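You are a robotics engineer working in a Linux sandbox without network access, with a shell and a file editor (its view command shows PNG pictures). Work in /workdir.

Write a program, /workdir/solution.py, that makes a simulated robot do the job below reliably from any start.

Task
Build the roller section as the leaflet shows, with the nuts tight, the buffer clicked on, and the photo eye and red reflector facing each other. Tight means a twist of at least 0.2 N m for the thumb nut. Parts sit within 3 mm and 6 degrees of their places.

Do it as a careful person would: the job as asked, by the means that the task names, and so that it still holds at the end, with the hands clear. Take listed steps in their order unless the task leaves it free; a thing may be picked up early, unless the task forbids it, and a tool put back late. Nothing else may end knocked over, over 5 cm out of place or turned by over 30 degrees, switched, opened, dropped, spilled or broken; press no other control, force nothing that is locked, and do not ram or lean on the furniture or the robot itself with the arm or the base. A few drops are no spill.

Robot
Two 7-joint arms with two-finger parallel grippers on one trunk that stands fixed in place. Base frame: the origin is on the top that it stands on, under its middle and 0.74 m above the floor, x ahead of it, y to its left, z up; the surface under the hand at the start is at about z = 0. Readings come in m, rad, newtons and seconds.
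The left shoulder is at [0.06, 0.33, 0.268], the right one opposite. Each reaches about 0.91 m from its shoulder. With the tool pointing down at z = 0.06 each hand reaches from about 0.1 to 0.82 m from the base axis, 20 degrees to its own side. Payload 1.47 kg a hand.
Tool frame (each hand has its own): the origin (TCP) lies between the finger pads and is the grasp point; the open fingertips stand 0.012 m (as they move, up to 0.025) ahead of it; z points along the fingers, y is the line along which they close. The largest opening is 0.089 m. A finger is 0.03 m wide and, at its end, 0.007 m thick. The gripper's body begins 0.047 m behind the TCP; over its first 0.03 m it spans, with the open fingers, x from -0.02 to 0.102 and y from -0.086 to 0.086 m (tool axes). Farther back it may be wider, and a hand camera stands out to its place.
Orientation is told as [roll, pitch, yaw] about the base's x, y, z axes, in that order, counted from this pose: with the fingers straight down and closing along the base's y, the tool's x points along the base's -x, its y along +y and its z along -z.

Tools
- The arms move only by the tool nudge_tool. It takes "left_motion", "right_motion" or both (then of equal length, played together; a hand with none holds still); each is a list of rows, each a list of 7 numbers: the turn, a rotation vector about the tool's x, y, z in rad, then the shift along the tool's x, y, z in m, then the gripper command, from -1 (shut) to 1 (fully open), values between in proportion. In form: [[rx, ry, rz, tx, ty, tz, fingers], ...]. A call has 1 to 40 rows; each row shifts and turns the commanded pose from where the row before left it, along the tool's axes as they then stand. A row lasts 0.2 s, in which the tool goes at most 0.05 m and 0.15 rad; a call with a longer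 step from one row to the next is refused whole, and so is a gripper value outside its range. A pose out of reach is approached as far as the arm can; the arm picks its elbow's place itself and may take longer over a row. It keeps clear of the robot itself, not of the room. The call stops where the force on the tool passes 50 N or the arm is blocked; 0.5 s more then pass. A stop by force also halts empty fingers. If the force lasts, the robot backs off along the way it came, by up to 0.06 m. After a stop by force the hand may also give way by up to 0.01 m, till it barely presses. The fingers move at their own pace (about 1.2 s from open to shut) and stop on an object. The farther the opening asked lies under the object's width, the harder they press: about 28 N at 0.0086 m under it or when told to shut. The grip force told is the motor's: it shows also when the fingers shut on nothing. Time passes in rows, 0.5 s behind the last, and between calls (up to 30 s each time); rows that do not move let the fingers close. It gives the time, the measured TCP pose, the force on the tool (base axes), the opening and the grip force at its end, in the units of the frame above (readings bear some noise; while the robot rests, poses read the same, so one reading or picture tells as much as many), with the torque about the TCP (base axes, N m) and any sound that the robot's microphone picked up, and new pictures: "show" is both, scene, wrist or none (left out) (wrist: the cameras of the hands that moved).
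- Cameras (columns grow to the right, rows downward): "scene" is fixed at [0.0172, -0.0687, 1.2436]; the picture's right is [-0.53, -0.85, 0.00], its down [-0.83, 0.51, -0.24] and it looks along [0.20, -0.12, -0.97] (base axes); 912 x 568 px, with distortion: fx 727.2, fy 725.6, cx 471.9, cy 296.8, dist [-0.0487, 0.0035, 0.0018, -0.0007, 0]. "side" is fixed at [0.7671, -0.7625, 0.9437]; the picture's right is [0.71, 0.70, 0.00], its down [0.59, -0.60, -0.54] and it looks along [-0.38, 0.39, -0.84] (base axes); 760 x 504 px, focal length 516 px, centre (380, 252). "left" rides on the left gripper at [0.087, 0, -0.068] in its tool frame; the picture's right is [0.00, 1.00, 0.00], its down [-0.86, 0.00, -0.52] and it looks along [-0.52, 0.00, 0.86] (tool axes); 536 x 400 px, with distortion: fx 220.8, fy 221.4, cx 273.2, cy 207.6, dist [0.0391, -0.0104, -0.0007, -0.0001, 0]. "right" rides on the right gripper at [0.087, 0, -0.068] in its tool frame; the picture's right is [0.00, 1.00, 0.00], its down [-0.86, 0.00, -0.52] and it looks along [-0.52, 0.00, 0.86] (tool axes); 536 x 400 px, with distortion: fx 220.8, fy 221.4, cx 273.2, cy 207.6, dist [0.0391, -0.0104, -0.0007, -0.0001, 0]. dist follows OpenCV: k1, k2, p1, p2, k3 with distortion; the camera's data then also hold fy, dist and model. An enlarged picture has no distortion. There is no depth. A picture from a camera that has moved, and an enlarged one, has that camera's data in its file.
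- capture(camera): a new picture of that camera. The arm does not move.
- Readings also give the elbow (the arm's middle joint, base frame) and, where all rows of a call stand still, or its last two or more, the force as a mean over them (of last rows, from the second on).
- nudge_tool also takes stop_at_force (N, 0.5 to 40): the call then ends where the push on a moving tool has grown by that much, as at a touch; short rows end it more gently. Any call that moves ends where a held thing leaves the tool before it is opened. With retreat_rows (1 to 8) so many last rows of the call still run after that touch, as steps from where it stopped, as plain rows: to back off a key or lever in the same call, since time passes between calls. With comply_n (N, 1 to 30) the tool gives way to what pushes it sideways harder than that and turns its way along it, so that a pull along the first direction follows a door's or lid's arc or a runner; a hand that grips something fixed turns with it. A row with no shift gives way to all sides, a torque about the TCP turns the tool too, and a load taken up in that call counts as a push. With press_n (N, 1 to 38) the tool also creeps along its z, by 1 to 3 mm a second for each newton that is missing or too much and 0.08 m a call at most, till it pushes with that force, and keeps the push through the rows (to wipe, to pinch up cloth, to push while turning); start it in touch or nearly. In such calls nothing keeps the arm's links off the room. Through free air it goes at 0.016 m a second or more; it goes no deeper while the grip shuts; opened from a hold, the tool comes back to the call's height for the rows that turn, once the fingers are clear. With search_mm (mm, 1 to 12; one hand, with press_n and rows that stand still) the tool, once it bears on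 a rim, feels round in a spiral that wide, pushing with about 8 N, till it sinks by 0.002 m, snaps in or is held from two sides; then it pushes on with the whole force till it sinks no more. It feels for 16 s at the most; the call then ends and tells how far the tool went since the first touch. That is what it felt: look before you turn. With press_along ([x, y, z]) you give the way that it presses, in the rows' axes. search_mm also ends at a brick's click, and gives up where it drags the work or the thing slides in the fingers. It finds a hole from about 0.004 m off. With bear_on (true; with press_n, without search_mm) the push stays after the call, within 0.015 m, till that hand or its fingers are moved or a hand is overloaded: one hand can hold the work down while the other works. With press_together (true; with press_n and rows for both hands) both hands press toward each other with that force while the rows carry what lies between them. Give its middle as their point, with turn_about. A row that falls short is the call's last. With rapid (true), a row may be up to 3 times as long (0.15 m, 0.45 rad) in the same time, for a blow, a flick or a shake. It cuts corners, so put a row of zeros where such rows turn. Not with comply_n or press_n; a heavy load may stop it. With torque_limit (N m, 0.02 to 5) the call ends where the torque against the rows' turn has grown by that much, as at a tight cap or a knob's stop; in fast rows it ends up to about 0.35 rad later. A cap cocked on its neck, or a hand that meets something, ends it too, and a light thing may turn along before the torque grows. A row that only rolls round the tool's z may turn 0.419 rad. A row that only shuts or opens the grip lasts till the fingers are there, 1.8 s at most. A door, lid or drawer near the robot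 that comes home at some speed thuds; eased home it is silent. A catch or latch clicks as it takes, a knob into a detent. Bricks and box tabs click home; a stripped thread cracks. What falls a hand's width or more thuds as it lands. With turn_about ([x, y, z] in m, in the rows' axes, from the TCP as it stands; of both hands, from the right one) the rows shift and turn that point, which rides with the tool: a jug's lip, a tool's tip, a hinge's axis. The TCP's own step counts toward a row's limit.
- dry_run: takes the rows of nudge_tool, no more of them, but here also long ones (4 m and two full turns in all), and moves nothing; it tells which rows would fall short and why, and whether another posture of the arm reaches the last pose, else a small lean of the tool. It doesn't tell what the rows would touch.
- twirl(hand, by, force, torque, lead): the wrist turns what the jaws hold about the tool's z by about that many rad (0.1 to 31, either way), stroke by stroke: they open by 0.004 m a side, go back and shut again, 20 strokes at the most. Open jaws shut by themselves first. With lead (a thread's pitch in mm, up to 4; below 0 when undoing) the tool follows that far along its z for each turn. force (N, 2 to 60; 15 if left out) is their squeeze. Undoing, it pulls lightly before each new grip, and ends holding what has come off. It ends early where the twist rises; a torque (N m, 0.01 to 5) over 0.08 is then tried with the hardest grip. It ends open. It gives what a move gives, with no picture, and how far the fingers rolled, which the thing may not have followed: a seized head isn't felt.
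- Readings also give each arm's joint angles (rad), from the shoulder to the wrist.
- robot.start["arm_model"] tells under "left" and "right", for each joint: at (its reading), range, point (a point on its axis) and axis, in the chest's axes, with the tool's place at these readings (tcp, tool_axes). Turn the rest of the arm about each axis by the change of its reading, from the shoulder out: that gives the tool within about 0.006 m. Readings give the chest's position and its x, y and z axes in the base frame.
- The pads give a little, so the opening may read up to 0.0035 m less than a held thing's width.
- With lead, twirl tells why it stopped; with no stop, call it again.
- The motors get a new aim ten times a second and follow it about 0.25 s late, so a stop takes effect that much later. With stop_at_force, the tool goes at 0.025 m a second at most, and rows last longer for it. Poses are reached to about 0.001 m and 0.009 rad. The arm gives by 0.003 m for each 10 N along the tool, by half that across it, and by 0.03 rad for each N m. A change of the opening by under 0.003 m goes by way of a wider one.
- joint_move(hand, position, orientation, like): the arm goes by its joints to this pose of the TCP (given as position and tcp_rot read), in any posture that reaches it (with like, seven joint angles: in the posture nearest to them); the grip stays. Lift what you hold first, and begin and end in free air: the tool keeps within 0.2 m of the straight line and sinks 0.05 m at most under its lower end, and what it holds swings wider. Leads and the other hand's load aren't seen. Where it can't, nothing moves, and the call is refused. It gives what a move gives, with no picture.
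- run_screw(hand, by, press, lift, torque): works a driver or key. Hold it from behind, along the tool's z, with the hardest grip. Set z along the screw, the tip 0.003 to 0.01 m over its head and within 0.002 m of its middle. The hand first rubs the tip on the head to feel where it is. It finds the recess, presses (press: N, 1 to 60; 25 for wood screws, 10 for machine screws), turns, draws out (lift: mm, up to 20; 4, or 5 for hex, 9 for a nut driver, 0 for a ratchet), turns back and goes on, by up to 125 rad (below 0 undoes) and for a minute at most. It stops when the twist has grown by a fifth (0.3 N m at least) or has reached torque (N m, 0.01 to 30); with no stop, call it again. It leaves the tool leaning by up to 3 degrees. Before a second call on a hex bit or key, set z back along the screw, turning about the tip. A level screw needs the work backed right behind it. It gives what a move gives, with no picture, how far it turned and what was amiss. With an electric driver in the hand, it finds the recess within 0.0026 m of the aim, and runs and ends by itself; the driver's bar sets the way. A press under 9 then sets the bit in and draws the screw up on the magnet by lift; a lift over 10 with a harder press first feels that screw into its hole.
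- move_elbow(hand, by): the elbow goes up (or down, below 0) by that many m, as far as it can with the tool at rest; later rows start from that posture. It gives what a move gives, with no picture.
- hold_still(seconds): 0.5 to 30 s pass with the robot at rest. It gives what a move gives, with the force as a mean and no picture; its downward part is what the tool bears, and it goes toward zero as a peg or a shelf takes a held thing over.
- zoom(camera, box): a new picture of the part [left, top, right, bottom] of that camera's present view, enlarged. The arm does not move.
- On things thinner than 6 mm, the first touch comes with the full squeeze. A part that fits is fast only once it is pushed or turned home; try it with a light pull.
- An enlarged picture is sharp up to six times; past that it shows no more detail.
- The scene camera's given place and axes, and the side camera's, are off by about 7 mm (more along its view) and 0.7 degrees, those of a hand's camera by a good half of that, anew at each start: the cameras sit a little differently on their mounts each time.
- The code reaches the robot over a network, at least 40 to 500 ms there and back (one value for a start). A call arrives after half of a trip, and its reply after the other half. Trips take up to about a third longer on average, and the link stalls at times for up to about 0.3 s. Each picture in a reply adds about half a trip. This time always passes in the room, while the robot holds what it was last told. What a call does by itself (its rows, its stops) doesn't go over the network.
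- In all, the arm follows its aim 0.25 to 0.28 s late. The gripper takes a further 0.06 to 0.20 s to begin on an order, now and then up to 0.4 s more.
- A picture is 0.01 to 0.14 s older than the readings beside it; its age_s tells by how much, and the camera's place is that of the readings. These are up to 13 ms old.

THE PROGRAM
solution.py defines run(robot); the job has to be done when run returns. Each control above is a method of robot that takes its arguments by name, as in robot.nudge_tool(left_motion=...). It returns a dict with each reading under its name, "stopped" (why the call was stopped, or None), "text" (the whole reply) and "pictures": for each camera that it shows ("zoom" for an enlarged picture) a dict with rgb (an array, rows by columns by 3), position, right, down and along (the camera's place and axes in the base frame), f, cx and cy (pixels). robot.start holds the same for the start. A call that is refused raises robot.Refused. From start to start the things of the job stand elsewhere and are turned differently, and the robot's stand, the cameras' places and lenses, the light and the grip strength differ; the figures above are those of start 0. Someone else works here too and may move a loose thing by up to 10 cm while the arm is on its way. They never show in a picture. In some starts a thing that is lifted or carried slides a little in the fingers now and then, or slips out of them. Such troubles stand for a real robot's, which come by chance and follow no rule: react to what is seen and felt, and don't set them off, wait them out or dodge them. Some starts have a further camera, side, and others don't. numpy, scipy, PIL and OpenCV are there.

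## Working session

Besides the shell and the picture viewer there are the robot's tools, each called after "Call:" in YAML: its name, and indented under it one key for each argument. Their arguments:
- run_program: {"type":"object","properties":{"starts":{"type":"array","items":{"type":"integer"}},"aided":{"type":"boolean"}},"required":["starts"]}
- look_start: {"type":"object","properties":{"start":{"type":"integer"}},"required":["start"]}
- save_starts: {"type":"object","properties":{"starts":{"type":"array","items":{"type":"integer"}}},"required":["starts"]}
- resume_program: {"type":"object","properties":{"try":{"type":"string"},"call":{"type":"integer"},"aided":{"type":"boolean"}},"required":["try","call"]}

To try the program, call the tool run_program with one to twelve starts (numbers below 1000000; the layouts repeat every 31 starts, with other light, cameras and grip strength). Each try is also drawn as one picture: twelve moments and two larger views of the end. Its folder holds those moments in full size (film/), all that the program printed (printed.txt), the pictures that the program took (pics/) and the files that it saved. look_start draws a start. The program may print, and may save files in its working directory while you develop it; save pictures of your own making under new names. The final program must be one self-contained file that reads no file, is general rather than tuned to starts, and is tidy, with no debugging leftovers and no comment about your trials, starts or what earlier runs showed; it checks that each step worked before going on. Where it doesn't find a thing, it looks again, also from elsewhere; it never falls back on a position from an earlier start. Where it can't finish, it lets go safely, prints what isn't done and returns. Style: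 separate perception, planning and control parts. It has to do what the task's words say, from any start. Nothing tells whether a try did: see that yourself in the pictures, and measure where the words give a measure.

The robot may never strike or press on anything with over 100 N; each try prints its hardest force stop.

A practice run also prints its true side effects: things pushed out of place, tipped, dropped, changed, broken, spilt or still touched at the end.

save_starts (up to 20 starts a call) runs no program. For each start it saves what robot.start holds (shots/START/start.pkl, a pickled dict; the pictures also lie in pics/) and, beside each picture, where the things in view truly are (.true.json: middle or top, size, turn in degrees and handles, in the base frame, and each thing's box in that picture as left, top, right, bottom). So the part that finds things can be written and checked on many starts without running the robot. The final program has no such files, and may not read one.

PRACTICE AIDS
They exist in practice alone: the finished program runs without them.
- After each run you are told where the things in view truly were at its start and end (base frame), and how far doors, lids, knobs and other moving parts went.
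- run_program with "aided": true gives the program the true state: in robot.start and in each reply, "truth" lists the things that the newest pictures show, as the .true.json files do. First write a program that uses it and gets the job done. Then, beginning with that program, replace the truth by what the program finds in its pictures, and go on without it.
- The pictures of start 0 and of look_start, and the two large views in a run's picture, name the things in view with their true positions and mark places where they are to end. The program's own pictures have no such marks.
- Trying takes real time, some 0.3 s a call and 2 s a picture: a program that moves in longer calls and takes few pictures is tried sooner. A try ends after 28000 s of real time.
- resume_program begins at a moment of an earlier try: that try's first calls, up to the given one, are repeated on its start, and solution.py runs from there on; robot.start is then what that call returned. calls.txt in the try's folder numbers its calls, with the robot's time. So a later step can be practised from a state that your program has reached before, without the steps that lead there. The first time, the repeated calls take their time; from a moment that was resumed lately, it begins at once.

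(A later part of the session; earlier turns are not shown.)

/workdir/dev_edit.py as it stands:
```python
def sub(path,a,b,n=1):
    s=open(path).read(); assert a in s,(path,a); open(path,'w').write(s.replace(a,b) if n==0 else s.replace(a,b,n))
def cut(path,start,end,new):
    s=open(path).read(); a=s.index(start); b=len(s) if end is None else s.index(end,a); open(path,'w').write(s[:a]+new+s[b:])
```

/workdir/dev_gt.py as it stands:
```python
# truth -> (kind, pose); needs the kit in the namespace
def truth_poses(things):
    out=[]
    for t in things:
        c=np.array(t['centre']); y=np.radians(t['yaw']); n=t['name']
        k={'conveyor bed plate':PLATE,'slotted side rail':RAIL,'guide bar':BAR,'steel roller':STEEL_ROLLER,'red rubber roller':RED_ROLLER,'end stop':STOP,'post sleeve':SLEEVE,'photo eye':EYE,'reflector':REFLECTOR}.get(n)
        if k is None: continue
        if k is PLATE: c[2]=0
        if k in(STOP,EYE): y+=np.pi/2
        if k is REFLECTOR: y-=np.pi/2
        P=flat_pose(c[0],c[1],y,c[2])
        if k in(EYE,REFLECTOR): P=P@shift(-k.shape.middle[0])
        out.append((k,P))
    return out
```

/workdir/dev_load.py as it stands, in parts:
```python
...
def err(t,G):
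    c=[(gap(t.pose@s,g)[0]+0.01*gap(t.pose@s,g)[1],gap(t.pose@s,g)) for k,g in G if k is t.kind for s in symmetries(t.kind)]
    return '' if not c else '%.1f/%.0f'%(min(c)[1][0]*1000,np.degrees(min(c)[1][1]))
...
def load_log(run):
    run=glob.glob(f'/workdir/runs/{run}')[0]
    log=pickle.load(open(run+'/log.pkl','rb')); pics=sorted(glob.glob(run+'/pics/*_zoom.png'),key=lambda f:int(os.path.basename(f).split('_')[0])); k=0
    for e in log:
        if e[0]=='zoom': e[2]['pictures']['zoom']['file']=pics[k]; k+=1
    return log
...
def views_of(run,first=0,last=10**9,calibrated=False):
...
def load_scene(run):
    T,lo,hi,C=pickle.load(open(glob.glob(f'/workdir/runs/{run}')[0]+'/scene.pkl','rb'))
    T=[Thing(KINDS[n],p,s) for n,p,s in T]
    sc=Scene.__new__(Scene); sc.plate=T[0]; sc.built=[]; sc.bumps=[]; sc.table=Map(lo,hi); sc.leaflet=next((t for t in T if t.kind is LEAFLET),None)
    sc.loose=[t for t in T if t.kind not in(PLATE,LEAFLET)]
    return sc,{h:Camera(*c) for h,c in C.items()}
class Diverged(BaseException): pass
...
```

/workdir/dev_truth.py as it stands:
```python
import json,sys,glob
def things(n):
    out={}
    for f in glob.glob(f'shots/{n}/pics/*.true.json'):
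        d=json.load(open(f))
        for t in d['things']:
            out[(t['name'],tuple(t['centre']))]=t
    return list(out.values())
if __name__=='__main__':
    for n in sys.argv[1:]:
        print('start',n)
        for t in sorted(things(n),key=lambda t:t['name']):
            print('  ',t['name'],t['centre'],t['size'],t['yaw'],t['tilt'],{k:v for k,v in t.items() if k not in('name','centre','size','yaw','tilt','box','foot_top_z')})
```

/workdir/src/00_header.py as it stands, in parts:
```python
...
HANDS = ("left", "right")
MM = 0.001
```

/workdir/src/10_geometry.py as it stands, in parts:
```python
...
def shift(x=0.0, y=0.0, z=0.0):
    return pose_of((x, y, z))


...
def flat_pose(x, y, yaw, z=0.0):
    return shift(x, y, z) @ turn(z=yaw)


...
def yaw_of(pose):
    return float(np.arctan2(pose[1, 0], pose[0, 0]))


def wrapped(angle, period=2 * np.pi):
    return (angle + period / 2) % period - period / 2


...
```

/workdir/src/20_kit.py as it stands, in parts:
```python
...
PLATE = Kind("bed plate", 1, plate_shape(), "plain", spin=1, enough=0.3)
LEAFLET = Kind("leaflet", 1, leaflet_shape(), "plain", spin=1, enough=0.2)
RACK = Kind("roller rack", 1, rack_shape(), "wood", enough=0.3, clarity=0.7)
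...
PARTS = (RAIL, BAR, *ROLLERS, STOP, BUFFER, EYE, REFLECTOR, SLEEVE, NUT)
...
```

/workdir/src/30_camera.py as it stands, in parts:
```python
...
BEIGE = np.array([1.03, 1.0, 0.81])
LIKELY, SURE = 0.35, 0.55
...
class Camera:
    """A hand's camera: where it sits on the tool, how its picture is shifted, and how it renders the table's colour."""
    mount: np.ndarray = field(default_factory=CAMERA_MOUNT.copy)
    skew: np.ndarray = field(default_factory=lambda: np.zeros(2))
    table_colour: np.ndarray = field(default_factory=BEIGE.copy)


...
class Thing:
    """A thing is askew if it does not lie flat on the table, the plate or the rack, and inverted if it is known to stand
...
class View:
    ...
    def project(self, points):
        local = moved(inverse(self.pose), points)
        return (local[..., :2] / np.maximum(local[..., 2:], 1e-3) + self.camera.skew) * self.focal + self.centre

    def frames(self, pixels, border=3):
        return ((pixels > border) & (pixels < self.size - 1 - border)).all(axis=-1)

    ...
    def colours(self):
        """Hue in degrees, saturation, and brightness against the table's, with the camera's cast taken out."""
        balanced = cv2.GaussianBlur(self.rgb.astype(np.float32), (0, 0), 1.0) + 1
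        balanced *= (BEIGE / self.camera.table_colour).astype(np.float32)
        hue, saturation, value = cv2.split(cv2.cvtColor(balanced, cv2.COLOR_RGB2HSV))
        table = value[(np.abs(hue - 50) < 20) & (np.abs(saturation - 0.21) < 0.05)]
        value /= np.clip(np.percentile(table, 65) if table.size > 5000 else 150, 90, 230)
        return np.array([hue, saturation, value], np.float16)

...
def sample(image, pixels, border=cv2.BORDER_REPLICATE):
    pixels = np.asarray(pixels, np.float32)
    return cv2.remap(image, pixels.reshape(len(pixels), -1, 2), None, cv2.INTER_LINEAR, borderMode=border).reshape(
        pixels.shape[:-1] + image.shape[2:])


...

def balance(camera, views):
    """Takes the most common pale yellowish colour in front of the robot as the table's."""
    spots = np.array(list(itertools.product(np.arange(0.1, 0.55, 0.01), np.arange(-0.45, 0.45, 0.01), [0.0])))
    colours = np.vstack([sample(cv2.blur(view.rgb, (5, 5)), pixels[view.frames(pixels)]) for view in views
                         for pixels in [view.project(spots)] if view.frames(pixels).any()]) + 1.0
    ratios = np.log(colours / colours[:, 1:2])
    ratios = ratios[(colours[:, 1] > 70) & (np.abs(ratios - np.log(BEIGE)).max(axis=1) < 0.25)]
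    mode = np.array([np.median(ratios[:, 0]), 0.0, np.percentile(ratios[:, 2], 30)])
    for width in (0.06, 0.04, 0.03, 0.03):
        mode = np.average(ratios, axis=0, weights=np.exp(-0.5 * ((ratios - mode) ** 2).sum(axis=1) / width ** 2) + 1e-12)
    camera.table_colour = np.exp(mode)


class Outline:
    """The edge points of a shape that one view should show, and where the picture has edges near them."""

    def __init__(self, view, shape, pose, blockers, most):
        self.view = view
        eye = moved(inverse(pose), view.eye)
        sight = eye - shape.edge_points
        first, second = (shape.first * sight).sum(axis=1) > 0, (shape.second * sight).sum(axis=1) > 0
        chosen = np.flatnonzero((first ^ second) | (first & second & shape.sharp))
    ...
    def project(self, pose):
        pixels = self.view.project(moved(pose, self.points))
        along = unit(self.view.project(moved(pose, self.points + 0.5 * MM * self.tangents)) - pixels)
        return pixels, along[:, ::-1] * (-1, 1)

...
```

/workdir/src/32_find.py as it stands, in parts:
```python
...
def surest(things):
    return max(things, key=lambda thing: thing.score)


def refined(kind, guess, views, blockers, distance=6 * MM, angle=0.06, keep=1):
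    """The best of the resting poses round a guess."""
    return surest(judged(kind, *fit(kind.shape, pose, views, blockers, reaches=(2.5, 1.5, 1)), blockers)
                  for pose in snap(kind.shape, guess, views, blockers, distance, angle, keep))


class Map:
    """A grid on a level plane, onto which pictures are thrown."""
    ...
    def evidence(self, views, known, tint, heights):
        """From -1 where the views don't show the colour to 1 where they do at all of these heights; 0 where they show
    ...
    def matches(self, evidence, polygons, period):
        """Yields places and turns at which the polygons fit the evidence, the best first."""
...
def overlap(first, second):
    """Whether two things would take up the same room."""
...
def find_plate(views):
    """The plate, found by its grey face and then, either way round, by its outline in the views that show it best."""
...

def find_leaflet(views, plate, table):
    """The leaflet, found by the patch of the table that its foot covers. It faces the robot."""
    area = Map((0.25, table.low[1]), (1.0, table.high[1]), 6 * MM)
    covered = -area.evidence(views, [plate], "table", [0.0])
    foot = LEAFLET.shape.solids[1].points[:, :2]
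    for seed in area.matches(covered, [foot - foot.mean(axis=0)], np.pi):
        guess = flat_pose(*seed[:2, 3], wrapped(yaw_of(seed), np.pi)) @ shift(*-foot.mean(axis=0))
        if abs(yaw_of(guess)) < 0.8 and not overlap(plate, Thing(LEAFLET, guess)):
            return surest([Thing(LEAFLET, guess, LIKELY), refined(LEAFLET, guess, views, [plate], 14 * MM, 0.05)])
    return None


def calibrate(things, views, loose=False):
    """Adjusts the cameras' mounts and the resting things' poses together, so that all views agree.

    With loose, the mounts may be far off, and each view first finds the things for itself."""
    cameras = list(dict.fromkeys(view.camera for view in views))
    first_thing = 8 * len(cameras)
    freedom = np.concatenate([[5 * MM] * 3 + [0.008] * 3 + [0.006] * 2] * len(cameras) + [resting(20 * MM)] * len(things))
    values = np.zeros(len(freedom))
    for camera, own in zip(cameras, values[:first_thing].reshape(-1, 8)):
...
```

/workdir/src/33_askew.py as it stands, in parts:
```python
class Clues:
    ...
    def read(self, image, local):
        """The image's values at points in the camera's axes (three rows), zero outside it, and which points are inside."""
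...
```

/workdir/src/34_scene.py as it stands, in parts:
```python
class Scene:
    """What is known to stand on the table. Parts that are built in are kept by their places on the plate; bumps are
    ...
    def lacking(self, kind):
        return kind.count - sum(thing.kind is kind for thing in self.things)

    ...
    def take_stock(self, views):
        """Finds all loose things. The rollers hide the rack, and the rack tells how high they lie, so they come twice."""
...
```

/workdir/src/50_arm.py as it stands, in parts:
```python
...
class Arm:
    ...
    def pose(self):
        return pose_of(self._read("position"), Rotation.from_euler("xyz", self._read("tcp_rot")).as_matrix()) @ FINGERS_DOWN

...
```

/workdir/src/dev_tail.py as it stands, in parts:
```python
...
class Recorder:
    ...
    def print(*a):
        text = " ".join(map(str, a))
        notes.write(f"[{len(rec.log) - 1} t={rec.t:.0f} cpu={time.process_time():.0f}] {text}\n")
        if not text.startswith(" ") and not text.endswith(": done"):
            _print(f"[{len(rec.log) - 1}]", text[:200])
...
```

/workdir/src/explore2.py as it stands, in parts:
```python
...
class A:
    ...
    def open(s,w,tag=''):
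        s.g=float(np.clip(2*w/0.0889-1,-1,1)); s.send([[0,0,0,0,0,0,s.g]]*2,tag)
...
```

Call:
save_starts:
  starts: [1020,1021,1022,1023,1024,1025,1026,1027,1028,1029,1030,1031,1032,1033,1034,1035,1036,1037,1038,1039]

```text
shots/1020: start.pkl, pics/000_scene.true.json, pics/000_right.true.json, pics/000_left.true.json, pics/000_side.true.json
shots/1021: start.pkl, pics/000_scene.true.json, pics/000_right.true.json, pics/000_left.true.json, pics/000_side.true.json
shots/1022: start.pkl, pics/000_scene.true.json, pics/000_right.true.json, pics/000_left.true.json, pics/000_side.true.json
shots/1023: start.pkl, pics/000_scene.true.json, pics/000_right.true.json, pics/000_left.true.json, pics/000_side.true.json
shots/1024: start.pkl, pics/000_scene.true.json, pics/000_right.true.json, pics/000_left.true.json, pics/000_side.true.json
shots/1025: start.pkl, pics/000_scene.true.json, pics/000_right.true.json, pics/000_left.true.json, pics/000_side.true.json
shots/1026: start.pkl, pics/000_scene.true.json, pics/000_right.true.json, pics/000_left.true.json, pics/000_side.true.json
shots/1027: start.pkl, pics/000_scene.true.json, pics/000_right.true.json, pics/000_left.true.json, pics/000_side.true.json
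shots/1028: start.pkl, pics/000_scene.true.json, pics/000_right.true.json, pics/000_left.true.json, pics/000_side.true.json
shots/1029: start.pkl, pics/000_scene.true.json, pics/000_right.true.json, pics/000_left.true.json, pics/000_side.true.json
shots/1030: start.pkl, pics/000_scene.true.json, pics/000_right.true.json, pics/000_left.true.json, pics/000_side.true.json
shots/1031: start.pkl, pics/000_scene.true.json, pics/000_right.true.json, pics/000_left.true.json, pics/000_side.true.json
shots/1032: start.pkl, pics/000_scene.true.json, pics/000_right.true.json, pics/000_left.true.json, pics/000_side.true.json
shots/1033: start.pkl, pics/000_scene.true.json, pics/000_right.true.json, pics/000_left.true.json, pics/000_side.true.json
shots/1034: start.pkl, pics/000_scene.true.json, pics/000_right.true.json, pics/000_left.true.json, pics/000_side.true.json
shots/1035: start.pkl, pics/000_scene.true.json, pics/000_right.true.json, pics/000_left.true.json, pics/000_side.true.json
shots/1036: start.pkl, pics/000_scene.true.json, pics/000_right.true.json, pics/000_left.true.json, pics/000_side.true.json
shots/1037: start.pkl, pics/000_scene.true.json, pics/000_right.true.json, pics/000_left.true.json, pics/000_side.true.json
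shots/1038: start.pkl, pics/000_scene.true.json, pics/000_right.true.json, pics/000_left.true.json, pics/000_side.true.json
shots/1039: start.pkl, pics/000_scene.true.json, pics/000_right.true.json, pics/000_left.true.json, pics/000_side.true.json
```

Call:
save_starts:
  starts: [1040,1041,1042,1043,1044,1045,1046,1047,1048,1049,1050,1051,1052,1053,1054,1055,1056,1057,1058,1059]

```text
shots/1040: start.pkl, pics/000_scene.true.json, pics/000_right.true.json, pics/000_left.true.json, pics/000_side.true.json
shots/1041: start.pkl, pics/000_scene.true.json, pics/000_right.true.json, pics/000_left.true.json, pics/000_side.true.json
shots/1042: start.pkl, pics/000_scene.true.json, pics/000_right.true.json, pics/000_left.true.json, pics/000_side.true.json
shots/1043: start.pkl, pics/000_scene.true.json, pics/000_right.true.json, pics/000_left.true.json, pics/000_side.true.json
shots/1044: start.pkl, pics/000_scene.true.json, pics/000_right.true.json, pics/000_left.true.json, pics/000_side.true.json
shots/1045: start.pkl, pics/000_scene.true.json, pics/000_right.true.json, pics/000_left.true.json, pics/000_side.true.json
shots/1046: start.pkl, pics/000_scene.true.json, pics/000_right.true.json, pics/000_left.true.json, pics/000_side.true.json
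shots/1047: start.pkl, pics/000_scene.true.json, pics/000_right.true.json, pics/000_left.true.json, pics/000_side.true.json
shots/1048: start.pkl, pics/000_scene.true.json, pics/000_right.true.json, pics/000_left.true.json, pics/000_side.true.json
shots/1049: start.pkl, pics/000_scene.true.json, pics/000_right.true.json, pics/000_left.true.json, pics/000_side.true.json
shots/1050: start.pkl, pics/000_scene.true.json, pics/000_right.true.json, pics/000_left.true.json, pics/000_side.true.json
shots/1051: start.pkl, pics/000_scene.true.json, pics/000_right.true.json, pics/000_left.true.json, pics/000_side.true.json
shots/1052: start.pkl, pics/000_scene.true.json, pics/000_right.true.json, pics/000_left.true.json, pics/000_side.true.json
shots/1053: start.pkl, pics/000_scene.true.json, pics/000_right.true.json, pics/000_left.true.json, pics/000_side.true.json
shots/1054: start.pkl, pics/000_scene.true.json, pics/000_right.true.json, pics/000_left.true.json, pics/000_side.true.json
shots/1055: start.pkl, pics/000_scene.true.json, pics/000_right.true.json, pics/000_left.true.json, pics/000_side.true.json
shots/1056: start.pkl, pics/000_scene.true.json, pics/000_right.true.json, pics/000_left.true.json, pics/000_side.true.json
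shots/1057: start.pkl, pics/000_scene.true.json, pics/000_right.true.json, pics/000_left.true.json, pics/000_side.true.json
shots/1058: start.pkl, pics/000_scene.true.json, pics/000_right.true.json, pics/000_left.true.json, pics/000_side.true.json
shots/1059: start.pkl, pics/000_scene.true.json, pics/000_right.true.json, pics/000_left.true.json, pics/000_side.true.json
```

Call:
save_starts:
  starts: [1060,1061,1062,1063,1064,1065,1066,1067,1068,1069,1070,1071,1072,1073,1074,1075,1076,1077,1078,1079]

```text
shots/1060: start.pkl, pics/000_scene.true.json, pics/000_right.true.json, pics/000_left.true.json, pics/000_side.true.json
shots/1061: start.pkl, pics/000_scene.true.json, pics/000_right.true.json, pics/000_left.true.json, pics/000_side.true.json
shots/1062: start.pkl, pics/000_scene.true.json, pics/000_right.true.json, pics/000_left.true.json, pics/000_side.true.json
shots/1063: start.pkl, pics/000_scene.true.json, pics/000_right.true.json, pics/000_left.true.json, pics/000_side.true.json
shots/1064: start.pkl, pics/000_scene.true.json, pics/000_right.true.json, pics/000_left.true.json, pics/000_side.true.json
shots/1065: start.pkl, pics/000_scene.true.json, pics/000_right.true.json, pics/000_left.true.json, pics/000_side.true.json
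shots/1066: start.pkl, pics/000_scene.true.json, pics/000_right.true.json, pics/000_left.true.json, pics/000_side.true.json
shots/1067: start.pkl, pics/000_scene.true.json, pics/000_right.true.json, pics/000_left.true.json, pics/000_side.true.json
shots/1068: start.pkl, pics/000_scene.true.json, pics/000_right.true.json, pics/000_left.true.json, pics/000_side.true.json
shots/1069: start.pkl, pics/000_scene.true.json, pics/000_right.true.json, pics/000_left.true.json, pics/000_side.true.json
shots/1070: start.pkl, pics/000_scene.true.json, pics/000_right.true.json, pics/000_left.true.json, pics/000_side.true.json
shots/1071: start.pkl, pics/000_scene.true.json, pics/000_right.true.json, pics/000_left.true.json, pics/000_side.true.json
shots/1072: start.pkl, pics/000_scene.true.json, pics/000_right.true.json, pics/000_left.true.json, pics/000_side.true.json
shots/1073: start.pkl, pics/000_scene.true.json, pics/000_right.true.json, pics/000_left.true.json, pics/000_side.true.json
shots/1074: start.pkl, pics/000_scene.true.json, pics/000_right.true.json, pics/000_left.true.json, pics/000_side.true.json
shots/1075: start.pkl, pics/000_scene.true.json, pics/000_right.true.json, pics/000_left.true.json, pics/000_side.true.json
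shots/1076: start.pkl, pics/000_scene.true.json, pics/000_right.true.json, pics/000_left.true.json, pics/000_side.true.json
shots/1077: start.pkl, pics/000_scene.true.json, pics/000_right.true.json, pics/000_left.true.json, pics/000_side.true.json
shots/1078: start.pkl, pics/000_scene.true.json, pics/000_right.true.json, pics/000_left.true.json, pics/000_side.true.json
shots/1079: start.pkl, pics/000_scene.true.json, pics/000_right.true.json, pics/000_left.true.json, pics/000_side.true.json
```

```bash
cd /workdir; cat > /tmp/t4.py <<'E'
exec(open('/workdir/dev_load.py').read())
from scipy.ndimage import gaussian_filter
rows=[]
for d in sorted(glob.glob('/workdir/shots/*'),key=lambda s:int(os.path.basename(s))):
    for h in HANDS:
        im=np.array(Image.open(f'{d}/pics/000_{h}.png').convert('RGB'))
        c=cv2.blur(im,(5,5))[:300,100:440].reshape(-1,3)+1.0
        c=c[c[:,1]>40]
        r=np.log(c/c[:,1:2])[:,[0,2]]
        H,ex,ey=np.histogram2d(*r.T,bins=np.arange(-0.8,0.8,0.01)); H=gaussian_filter(H,1.5)
        pk=np.argwhere((H==maximum_filter(H,5))&(H>0.2*H.max()))
        i,j=min(pk,key=lambda p:p[1]); m=np.array([ex[i],ey[j]])+0.005
        near=np.abs(r-m).max(1)<0.03
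        g=im[...,1].astype(np.float32); noise=np.median(np.abs(g-cv2.medianBlur(g,3))[:300,100:440]); 
        lap=np.abs(g-cv2.GaussianBlur(g,(0,0),1.0)); lap3=np.abs(g-cv2.GaussianBlur(g,(0,0),3.0))
        rows.append((int(os.path.basename(d)),h,*np.exp(m),np.median(c[near,1]),np.mean(lap[lap3<3]),np.percentile(lap,99.5)/np.percentile(lap3,99.5)))
A=np.array([r[2:] for r in rows]); print(len(rows)); print(np.percentile(A,[0,2,10,50,90,98,100],axis=0))
for k,n in enumerate(['R','B','G','noise','sharp']):
    o=np.argsort(A[:,k]); print(n,'low',[(rows[i][0],rows[i][1][0],round(float(A[i,k]),2)) for i in o[:5]],'high',[(rows[i][0],rows[i][1][0],round(float(A[i,k]),2)) for i in o[-5:]])
E
./py /tmp/t4.py
```

```text
222
[[  0.77   0.72  85.     0.54   0.28]
 [  1.     0.72 101.26   0.55   0.3 ]
 [  1.03   0.74 113.     0.57   0.33]
 [  1.08   0.77 128.     0.62   0.43]
 [  1.12   0.81 146.     0.7    0.54]
 [  1.16   0.83 156.58   0.74   0.59]
 [  1.17   0.85 167.     0.81   0.61]]
R low [(4, 'l', 0.77), (1021, 'r', 0.91), (10, 'l', 0.99), (2, 'r', 0.99), (1002, 'r', 1.0)] high [(1003, 'l', 1.17), (20, 'l', 1.17), (30, 'l', 1.17), (1008, 'l', 1.17), (1042, 'l', 1.17)]
B low [(1023, 'l', 0.72), (1062, 'l', 0.72), (22, 'l', 0.72), (22, 'r', 0.72), (1042, 'l', 0.72)] high [(1037, 'l', 0.83), (1032, 'r', 0.83), (1048, 'l', 0.83), (2, 'r', 0.84), (1021, 'r', 0.85)]
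G low [(1055, 'r', 85.0), (1062, 'r', 93.0), (4, 'l', 98.0), (10, 'r', 99.0), (1017, 'r', 100.0)] high [(1034, 'l', 157.0), (8, 'r', 157.0), (2, 'l', 161.0), (1046, 'r', 165.0), (0, 'r', 167.0)]
noise low [(1056, 'l', 0.54), (1035, 'r', 0.54), (1053, 'r', 0.55), (1069, 'r', 0.55), (1003, 'l', 0.55)] high [(1024, 'r', 0.75), (25, 'r', 0.76), (1046, 'r', 0.76), (1044, 'r', 0.76), (0, 'r', 0.81)]
sharp low [(1035, 'r', 0.28), (1066, 'l', 0.29), (1000, 'l', 0.29), (1069, 'l', 0.29), (1035, 'l', 0.3)] high [(1038, 'r', 0.6), (24, 'r', 0.6), (18, 'r', 0.6), (1010, 'r', 0.61), (1059, 'r', 0.61)]
```

```bash
cd /workdir && nproc && free -g | head -2 && cat > /tmp/e1.py <<'E'
exec(open('/workdir/dev_edit.py').read())
p='/workdir/src/30_camera.py'
cut(p,'def balance(camera, views):','class Outline:','''def balance(camera, views):
    """Takes the yellowest of the common colours in front of the robot as the table's. Its rivals are grey or white."""
    spots = np.array(list(itertools.product(np.arange(0.1, 0.55, 0.01), np.arange(-0.45, 0.45, 0.01), [0.0])))
    colours = np.vstack([sample(cv2.blur(view.rgb, (5, 5)), pixels[view.frames(pixels)]) for view in views
                         for pixels in [view.project(spots)] if view.frames(pixels).any()]) + 1.0
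    colours = colours[colours[:, 1] > 0.6 * np.median(colours[:, 1])]
    ratios = np.log(colours / colours[:, 1:2])

    def likeness(ratio):
        return np.exp(-0.5 * ((ratios - ratio) ** 2).sum(axis=1) / 0.03 ** 2)

    candidates = ratios[::max(1, len(ratios) // 300)]
    commonness = np.array([likeness(ratio).sum() for ratio in candidates])
    mode = min(candidates[commonness > 0.5 * commonness.max()], key=lambda ratio: ratio[2])
    for _ in range(6):
        mode = np.average(ratios, axis=0, weights=likeness(mode))
    camera.table_colour = np.exp(mode) * np.percentile(colours[likeness(mode) > 0.5, 1], 65)


''')
sub(p,"table_colour: np.ndarray = field(default_factory=BEIGE.copy)","table_colour: np.ndarray = field(default_factory=lambda: 140 * BEIGE)")
sub(p,"value /= np.clip(np.percentile(table, 65) if table.size > 5000 else 150, 90, 230)","value /= np.clip(np.percentile(table, 65) if table.size > 5000 else 1.07, 0.67, 1.65)")
p='/workdir/src/32_find.py'
cut(p,'def find_leaflet(','def calibrate(','''def find_leaflet(views, plate, table):
    """The leaflet, found by the patch of the table that its foot covers and then by its outline. It faces the robot."""
    area = Map((0.25, table.low[1]), (1.0, table.high[1]), 6 * MM)
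    covered = -area.evidence(views, [plate], "table", [0.0])
    foot, found = LEAFLET.shape.solids[1].points[:, :2], []
    for seed in itertools.islice(area.matches(covered, [foot - foot.mean(axis=0)], np.pi), 60):
        guess = flat_pose(*seed[:2, 3], wrapped(yaw_of(seed), np.pi)) @ shift(*-foot.mean(axis=0))
        if abs(yaw_of(guess)) < 0.8 and not overlap(plate, Thing(LEAFLET, guess)):
            found += [Thing(LEAFLET, guess, LIKELY), refined(LEAFLET, guess, views, [plate], 14 * MM, 0.05)]
            if found[-1].score > SURE:
                break
    return surest(found) if found else None


''')
E
./py /tmp/e1.py; grep -n "table_colour\|BEIGE" src/*.py dev_*.py; cat src/25_robot.py src/50_arm.py
```

```text
2
               total        used        free      shared  buff/cache   available
Mem:               3           0           3           0           0           3
src/30_camera.py:5:BEIGE = np.array([1.03, 1.0, 0.81])
src/30_camera.py:37:    table_colour: np.ndarray = field(default_factory=lambda: 140 * BEIGE)
src/30_camera.py:120:        balanced *= (BEIGE / self.camera.table_colour).astype(np.float32)
src/30_camera.py:162:    camera.table_colour = np.exp(mode) * np.percentile(colours[likeness(mode) > 0.5, 1], 65)
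src/dev_tail.py:145:                     {h: (a.camera.mount, a.camera.skew, a.camera.table_colour) for h, a in self.arms.items()}), open("scene.pkl", "wb"))
# ======================================================================================================================
# The robot's body
# ======================================================================================================================

WIDEST = 88.9 * MM
FINGERS_DOWN = np.diag([-1.0, 1.0, -1.0, 1.0])
SHOULDERS = {"left": np.array([0.06, 0.33, 0.268]), "right": np.array([0.06, -0.33, 0.268])}
OUTWARD = {"left": 1, "right": -1}
WRIST_BEHIND, WRIST_ASIDE = 0.247, 0.076
FINGER_BOXES = 4
CAMERA_MOUNT = shift(0.087, 0.0, -0.0675) @ turn(y=-0.5434) @ turn(z=np.pi / 2)


def other(hand):
    return HANDS[1 - HANDS.index(hand)]


def tip_reach(opening):
    """How far the fingertips stand ahead of the TCP."""
    return np.sqrt(0.055 ** 2 - (opening / 2 - 0.009) ** 2) - 0.030


@lru_cache(maxsize=None)
def hand_boxes(opening_mm):
    """The hand as boxes, each a lower and an upper corner in the tool's axes: the fingers first, then the rest."""
    half, tip = opening_mm / 2, tip_reach(opening_mm * MM) / MM
    side = [((-15, 15), (half, half + 11), (tip - 38, tip)), ((-15, 15), (half, half + 24), (tip - 52, tip - 38)),
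            ((-18, 18), (half, 50 + 0.6 * half), (-50, tip - 52))]
    sides = [ranges for x, (y0, y1), z in side for ranges in ((x, (y0, y1), z), (x, (-y1, -y0), z))]
    body = [((-27, 27), (-60 - 0.6 * half, 60 + 0.6 * half), (-85, -47)), ((-40, 40), (-54, 54), (-170, -85)),
            ((-58, -34), (-15, 15), (-120, -80)), ((20, 113), (-20, 20), (-104, -62)), ((-46, 46), (-46, 46), (-300, -170))]
    return np.array(sides + body).transpose(0, 2, 1) * MM


@lru_cache(maxsize=None)
def finger_shape(opening_mm):
    """The parts of the hand that its own camera sees."""
    return Shape([box(*corners.T / MM) for corners in hand_boxes(opening_mm)[:7]], step=0.05)


def stand_shape():
    solids = [lathe(0, 0, [(0, 53), (48, 53)], sides=12), lathe(0, 0, [(48, 30), (80, 30)], sides=8),
              box((-110, 76), 60, (78, 100)), lathe(-7, 0, [(100, 20), (700, 20)], sides=8)]
    for x, y, _ in np.array(list(SHOULDERS.values())) / MM:
        solids += [lathe(x, y, [(0, 66), (16, 66)], sides=12), lathe(x, y, [(16, 53), (330, 53)], sides=12)]
    return Shape(solids, step=6 * MM)


STAND = stand_shape()
SHOULDER_SWEEP = Shape([lathe(x / MM, y / MM, [(170, 115), (620, 115)], sides=12) for x, y, _ in SHOULDERS.values()],
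                       step=0.01)




# ======================================================================================================================
# Control: one arm
# ======================================================================================================================

SHUT = -1.0
MOST_ROWS = 40


class Trouble(Exception):
    """Something did not go as planned; the step may be tried again."""


class Link:
    """The robot, its latest readings, and the sounds that it has heard."""

    def __init__(self, robot):
        self.robot, self.reading, self.sounds = robot, robot.start, ""

    def call(self, name, **arguments):
        """Calls a control that gives readings, and returns why it stopped, if it did."""
        try:
            self.reading = getattr(self.robot, name)(**arguments)
        except self.robot.Refused as refusal:
            raise Trouble(f"the robot refused a call ({refusal})") from refusal
        self.sounds += str(self.reading.get("heard") or "")
        return self.reading["stopped"]


class Arm:
    """One arm. load is the grasp by which it holds a part, and inside the access by which it has gone in among things."""

    def __init__(self, link, hand):
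        self.link, self.hand, self.camera = link, hand, Camera()
        self.load, self.inside = None, None
        self.lens = link.robot.start["pictures"][hand]
        self.aim, self.grip = self.pose, self._grip_for(self.opening)

    def _read(self, name):
        return self.link.reading[f"{self.hand}_{name}"]

    @property
    def pose(self):
        return pose_of(self._read("position"), Rotation.from_euler("xyz", self._read("tcp_rot")).as_matrix()) @ FINGERS_DOWN

    @property
    def opening(self):
        return self._read("opening")

    @property
    def polar(self):
        """The polar pose, with the roll counted the way the last joint has really turned."""
        polar = to_polar(self.hand, self.pose)
        joint = OUTWARD[self.hand] * self._read("joint angles")[6]
        polar[3] = joint + wrapped(polar[3] - joint)
        return polar

    @property
    def holding(self):
        return self.load is not None and self.opening > min(self.load.width - 6 * MM, 12 * MM)

    @property
    def held(self):
        """The part in the fingers, as a list."""
        return [Thing(self.load.kind, self.pose @ inverse(self.load.hold))] if self.load else []

    @property
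    def wound_up(self):
        """Whether the first and the third joint have drifted against each other, which uses up their range."""
        angles = self._read("joint angles")
        return abs(angles[0] - angles[2]) > 1.3

    @staticmethod
    def _grip_for(opening):
        return float(np.clip(2 * opening / WIDEST - 1, SHUT, 1.0))

    def _rows(self, poses, longest=ROW_SHIFT, widest=ROW_TURN):
        """Rows through the poses. They start from the measured pose, which takes out the error of the last move."""
        here = between(self.aim, self.pose, 0.5)
        here[:3, 3] = self.pose[:3, 3]
        rows = []
        for pose in poses:
            distance, angle = gap(here, pose)
            count, start = max(1, int(np.ceil(max(distance / longest, angle / widest) - 0.05))), here
            for k in range(count):
                there = between(start, pose, (k + 1) / count)
                change = inverse(here) @ there
                rows.append([*map(float, rotation_vector(change)), *map(float, change[:3, 3]), self.grip])
                here = there
        return rows

    def _still(self, count):
        return [[0.0] * 6 + [self.grip]] * count

    def _play(self, rows, **options):
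        for first in range(0, len(rows), MOST_ROWS):
            stopped = self.link.call("nudge_tool", **{f"{self.hand}_motion": rows[first:first + MOST_ROWS]}, **options)
            if stopped:
                self.aim = self.pose
                return stopped
        return None

    def reaches(self, poses):
        """Asks the robot whether the tool can go through these poses from where it is."""
        rows = self._rows(poses, np.inf, np.inf)
        try:
            return f"{self.hand} hand would fall short" not in self.link.robot.dry_run(**{f"{self.hand}_motion": rows})
        except self.link.robot.Refused:
            return False

    def move(self, *poses):
        """Goes through the poses in free air."""
        for way in (poses, poses[-1:]):
            stopped = self._play(self._rows(way) + self._still(2))
            distance, angle = gap(self.pose, poses[-1])
            arrived = not stopped and distance < 0.008 and angle < 0.06
            self.aim = poses[-1] if arrived else self.pose
            if arrived:
                return
            if stopped or distance > 0.05:
                break
        if self.load and not self.holding:
            raise Trouble(f"the {self.load.kind.name} has slipped out of the fingers")
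        raise Trouble(f"the {self.hand} arm did not get where it should ({stopped or 'it fell short'})")

    def settle(self, goal, tolerance=0.7 * MM):
        """Corrects the pose until this one is met."""
        for _ in range(4):
            distance, angle = gap(self.pose, goal)
            if np.linalg.norm((self.pose - goal)[:2, 3]) < tolerance and distance < 3 * MM and angle < 0.007:
                break
            self.move(goal)

    def approach(self, goal, force):
        """Goes slowly to this pose, or till it meets this force. Tells how far before the pose it ended."""
        direction = unit((goal - self.pose)[:3, 3])
        if not self._play(self._rows([goal], 0.01) + self._still(1), stop_at_force=force):
            self.aim = goal
        return (goal - self.pose)[:3, 3] @ direction

    def lower(self, height, force):
        """Goes straight down to this height, or till it meets this force."""
        self.approach(pose_of((*self.pose[:2, 3], height), between(self.aim, self.pose, 0.5)[:3, :3]), force)

    def unwind(self):
        """Takes the posture that leaves the joints the most range. The hand has to be high over the table."""
        half = -OUTWARD[self.hand] * float(self.polar[1]) / 2
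        with contextlib.suppress(Trouble):
            self.link.call("joint_move", hand=self.hand, position=list(self._read("position")),
                           orientation=list(self._read("tcp_rot")), like=[half, 0.1, half, 1.55, 0.0, 1.5, 0.0])
        self.aim = self.pose

    def ease(self):
        """Yields to what bears on the tool, since a strain that is left would jerk the next move."""
        for _ in range(6):
            force, torque = np.array(self._read("ft_force")), self._read("torque")[2]
            force[2] = max(force[2] - 2.0, 0.0)
            if np.linalg.norm(force) < 2.5 and abs(torque) < 0.2:
                break
            axes = self.pose[:3, :3]
            row = [*(0.025 * torque * UP @ axes).tolist(), *(0.4 * MM * force @ axes).tolist(), self.grip]
            self._play([row] + self._still(2))
            print("  eased", np.round(force, 1), round(torque, 2), "->", np.round(self._read("ft_force"), 1), np.round(self._read("torque"), 2))
        self.aim = self.pose

    def press(self, force, rows=2, **options):
        """Pushes straight down with this force, and eases off again."""
        stopped = self._play(self._still(rows), press_n=force, press_along=(-self.pose[2, :3]).tolist(), **options)
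        self.ease()
        return stopped

    def set_opening(self, opening, wait=True):
        """Without wait, the fingers go there during the next move."""
        self.grip = self._grip_for(opening)
        if wait:
            self._play(self._still(2))

    def feel_in(self, width):
        """Presses lightly and feels round for a hole. Tells whether the held part sank into one or is held by one."""
        return "held from two sides" in (self.press(8, search_mm=width / MM) or "")

    def twirl(self, torque, lead):
        """Turns what is between the fingers on. Tells how far, and why it stopped, if it did."""
        stopped = self.link.call("twirl", hand=self.hand, by=31, force=15, torque=torque, lead=lead / MM)
        self.aim, self.grip = self.pose, self._grip_for(self.opening)
        return self.link.reading.get("fingers rolled", 0.0), stopped or ""

    def _pixels(self, points):
        local = moved(inverse(self.pose @ self.camera.mount), points)
        return local[..., :2] / np.maximum(local[..., 2:], 0.01) * self.lens["f"] + (self.lens["cx"], self.lens["cy"])

    def look(self, thing=None, share=0.56, spot=None):
        """An enlarged view of this thing, or else one that takes this share of the picture and shows the table under
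        the hand, or round this spot."""
        size = np.array(self.lens["rgb"].shape[1::-1])
        half = share * size / 2
        middle = np.array([size[0] / 2, half[1]])
        if spot is not None:
            middle = np.clip(middle, self._pixels(spot) - 0.6 * half, self._pixels(spot) + 0.6 * half)
        if thing:
            pixels = self._pixels(moved(thing.pose, thing.kind.shape.corners))
            low, high = np.clip([pixels.min(axis=0) - 25, pixels.max(axis=0) + 25], 0, size)
            half = size / 2 * np.clip(((high - low) / size).max(), 0.3, 0.85)
            middle = np.array([(low[0] + high[0]) / 2, max((low[1] + high[1]) / 2, high[1] - half[1])])
        middle = np.clip(middle, half, size - half)
        edges = [round(float(edge)) for edge in (*(middle - half), *(middle + half))]
        reply = self.link.robot.zoom(camera=self.hand, box=edges)
        return View(reply["pictures"]["zoom"], self.camera, self.pose, self.opening)
```

```bash
cd /workdir && sed -i 's/return sc,{h:Camera(\*c) for h,c in C.items()}/return sc,{h:Camera(c[0],c[1],c[2]*(135 if c[2][1]<2 else 1)) for h,c in C.items()}/' dev_load.py && cat > dev_stock.py <<'E'
exec(open('/workdir/dev_load.py').read())
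cv2.setNumThreads(1)
MODS={'plain':((1,1,1),0),'warm':((1.27,1,0.88),0),'cool':((0.76,1,1.15),0),'dark':((.6,.6,.6),0),'bright':((1.35,1.35,1.35),0),'blur':((1,1,1),1.4),'green':((.87,1,.87),0)}
_picture=picture
def stock(run,mod):
    global picture
    g,s=MODS[mod]
    def picture(e):
        p=_picture(e); im=p['rgb']*np.array(g,np.float32)
        if s: im=cv2.GaussianBlur(im,(0,0),s)
        p['rgb']=np.clip(im+0.5,0,255).astype(np.uint8); return p
    cams,V=views_of(run,0,41)
    log=load_log(run)
    views=V[:12]
    for c in cams.values(): balance(c,[v for v in views if v.camera is c])
    plate=find_plate(views)
    if plate is None: return 'NO PLATE'
    calibrate([plate],views,loose=True); sc=Scene(plate,views)
    views=V[:18]
    calibrate([plate],views,loose=True); sc.take_stock(views)
    old,_=load_scene(run)
    G=[(t.kind,t.pose) for t in old.things]
    bad=[(t.kind.name,round(t.score,2),err(t,G)) for t in sc.things if t.score<0.5 or not err(t,G) or float(err(t,G).split('/')[0])>5]
    return f"lack {[k.name for k in (*PARTS,RACK,LEAFLET) if sc.lacking(k)>0]} odd {bad} leaflet {sc.leaflet and (sc.leaflet.pose[:2,3],round(sc.leaflet.score,2))} table {sc.table.low[1]:.2f} {sc.table.high[1]:.2f} {[c.table_colour.round() for c in cams.values()]}"
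for a in sys.argv[1:]:
    run,mods=a.split(':')
    for mod in mods.split(','):
        t0=time.time(); print(run,mod,stock(run,mod),round(time.time()-t0),flush=True)
E
(./py dev_stock.py 026_start52:plain,dark 026_start49:plain,warm,cool,dark,bright,blur,green > /tmp/a.txt 2>&1 &  ./py dev_stock.py 026_start58:plain,warm,cool,dark,bright,blur,green 026_start61:plain,warm > /tmp/b.txt 2>&1; wait); cat /tmp/a.txt /tmp/b.txt
```

```text
026_start52 plain lack [] odd [('leaflet', 0.78, '569.5/0'), ('side rail', 0.67, '90.9/6'), ('guide bar', 0.71, ''), ('guide bar', 0.63, ''), ('post sleeve', 0.55, '237.2/44')] leaflet (array([ 0.58, -0.1 ]), 0.78) table -0.75 0.55 [array([140., 135., 106.]), array([172., 126.,  87.])] 9
026_start52 dark lack [] odd [('leaflet', 0.73, '569.6/0'), ('side rail', 0.6, '90.9/6'), ('guide bar', 0.68, ''), ('guide bar', 0.61, ''), ('post sleeve', 0.52, '237.2/44')] leaflet (array([ 0.58, -0.1 ]), 0.73) table -0.75 0.55 [array([84., 81., 64.]), array([104.,  76.,  52.])] 10
026_start49 plain lack [] odd [] leaflet (array([ 0.56, -0.02]), 0.67) table -0.65 0.65 [array([137., 129.,  99.]), array([147., 137., 104.])] 8
026_start49 warm lack [] odd [] leaflet (array([ 0.56, -0.02]), 0.69) table -0.65 0.65 [array([174., 129.,  87.]), array([186., 137.,  92.])] 7
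026_start49 cool lack [] odd [] leaflet (array([ 0.56, -0.02]), 0.66) table -0.65 0.65 [array([105., 129., 114.]), array([112., 137., 120.])] 8
026_start49 dark lack [] odd [] leaflet (array([ 0.56, -0.02]), 0.61) table -0.65 0.65 [array([83., 78., 60.]), array([88., 82., 62.])] 9
026_start49 bright lack [] odd [] leaflet (array([ 0.56, -0.02]), 0.68) table -0.65 0.65 [array([185., 174., 134.]), array([197., 184., 140.])] 8
026_start49 blur lack ['roller rack'] odd [('leaflet', 0.53, '24.6/0'), ('red roller', 0.44, '1.9/1'), ('steel roller', 0.48, '6.3/2'), ('steel roller', 0.44, '0.5/0'), ('steel roller', 0.41, '0.8/2'), ('steel roller', 0.37, '1.9/2')] leaflet (array([ 0.56, -0.  ]), 0.53) table -0.65 0.65 [array([137., 129.,  99.]), array([147., 137., 104.])] 25
026_start49 green lack [] odd [] leaflet (array([ 0.56, -0.02]), 0.66) table -0.65 0.65 [array([120., 129.,  86.]), array([128., 137.,  91.])] 8
026_start58 plain lack [] odd [] leaflet (array([0.54, 0.24]), 0.8) table -0.40 0.90 [array([137., 131., 106.]), array([142., 138., 110.])] 9
026_start58 warm lack [] odd [] leaflet (array([0.54, 0.24]), 0.8) table -0.40 0.90 [array([174., 131.,  93.]), array([181., 138.,  97.])] 7
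026_start58 cool lack [] odd [] leaflet (array([0.54, 0.24]), 0.81) table -0.40 0.90 [array([104., 131., 122.]), array([108., 138., 127.])] 8
026_start58 dark lack [] odd [] leaflet (array([0.54, 0.24]), 0.77) table -0.40 0.90 [array([83., 79., 64.]), array([86., 83., 67.])] 9
026_start58 bright lack [] odd [] leaflet (array([0.54, 0.24]), 0.8) table -0.40 0.90 [array([184., 176., 142.]), array([192., 186., 149.])] 8
026_start58 blur lack ['roller rack'] odd [('side rail', 0.47, '0.7/0'), ('side rail', 0.46, '0.4/0'), ('guide bar', 0.47, '0.2/0'), ('red roller', 0.45, '1.5/1'), ('red roller', 0.4, '0.6/0'), ('steel roller', 0.46, '0.5/0')] leaflet (array([0.54, 0.24]), 0.66) table -0.40 0.90 [array([137., 131., 106.]), array([142., 138., 110.])] 21
026_start58 green lack [] odd [] leaflet (array([0.54, 0.24]), 0.8) table -0.40 0.90 [array([119., 131.,  92.]), array([124., 138.,  96.])] 8
026_start61 plain lack [] odd [] leaflet (array([ 0.58, -0.15]), 0.69) table -0.75 0.55 [array([139., 133., 106.]), array([141., 138., 111.])] 10
026_start61 warm lack [] odd [('red roller', 0.48, '0.0/0')] leaflet (array([ 0.58, -0.15]), 0.7) table -0.75 0.55 [array([176., 133.,  93.]), array([179., 138.,  98.])] 13
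```

```bash
cd /workdir && cp -r src backup/src_027 && ./mk "dict(cap=1500)" && cat src/00_header.py
```

```text
3002 lines
"""Builds the roller section of the leaflet with two arms.

The file has five parts: geometry, the kit (what the leaflet shows), perception, planning and control.
Lengths are in metres and angles in radians; a pose is a 4 x 4 matrix in the robot's base frame.
"""
import contextlib
import itertools
from dataclasses import dataclass, field, replace
from functools import cached_property, lru_cache

import cv2
import numpy as np
from scipy.ndimage import maximum_filter
from scipy.spatial import ConvexHull
from scipy.spatial.transform import Rotation

HANDS = ("left", "right")
MM = 0.001
```

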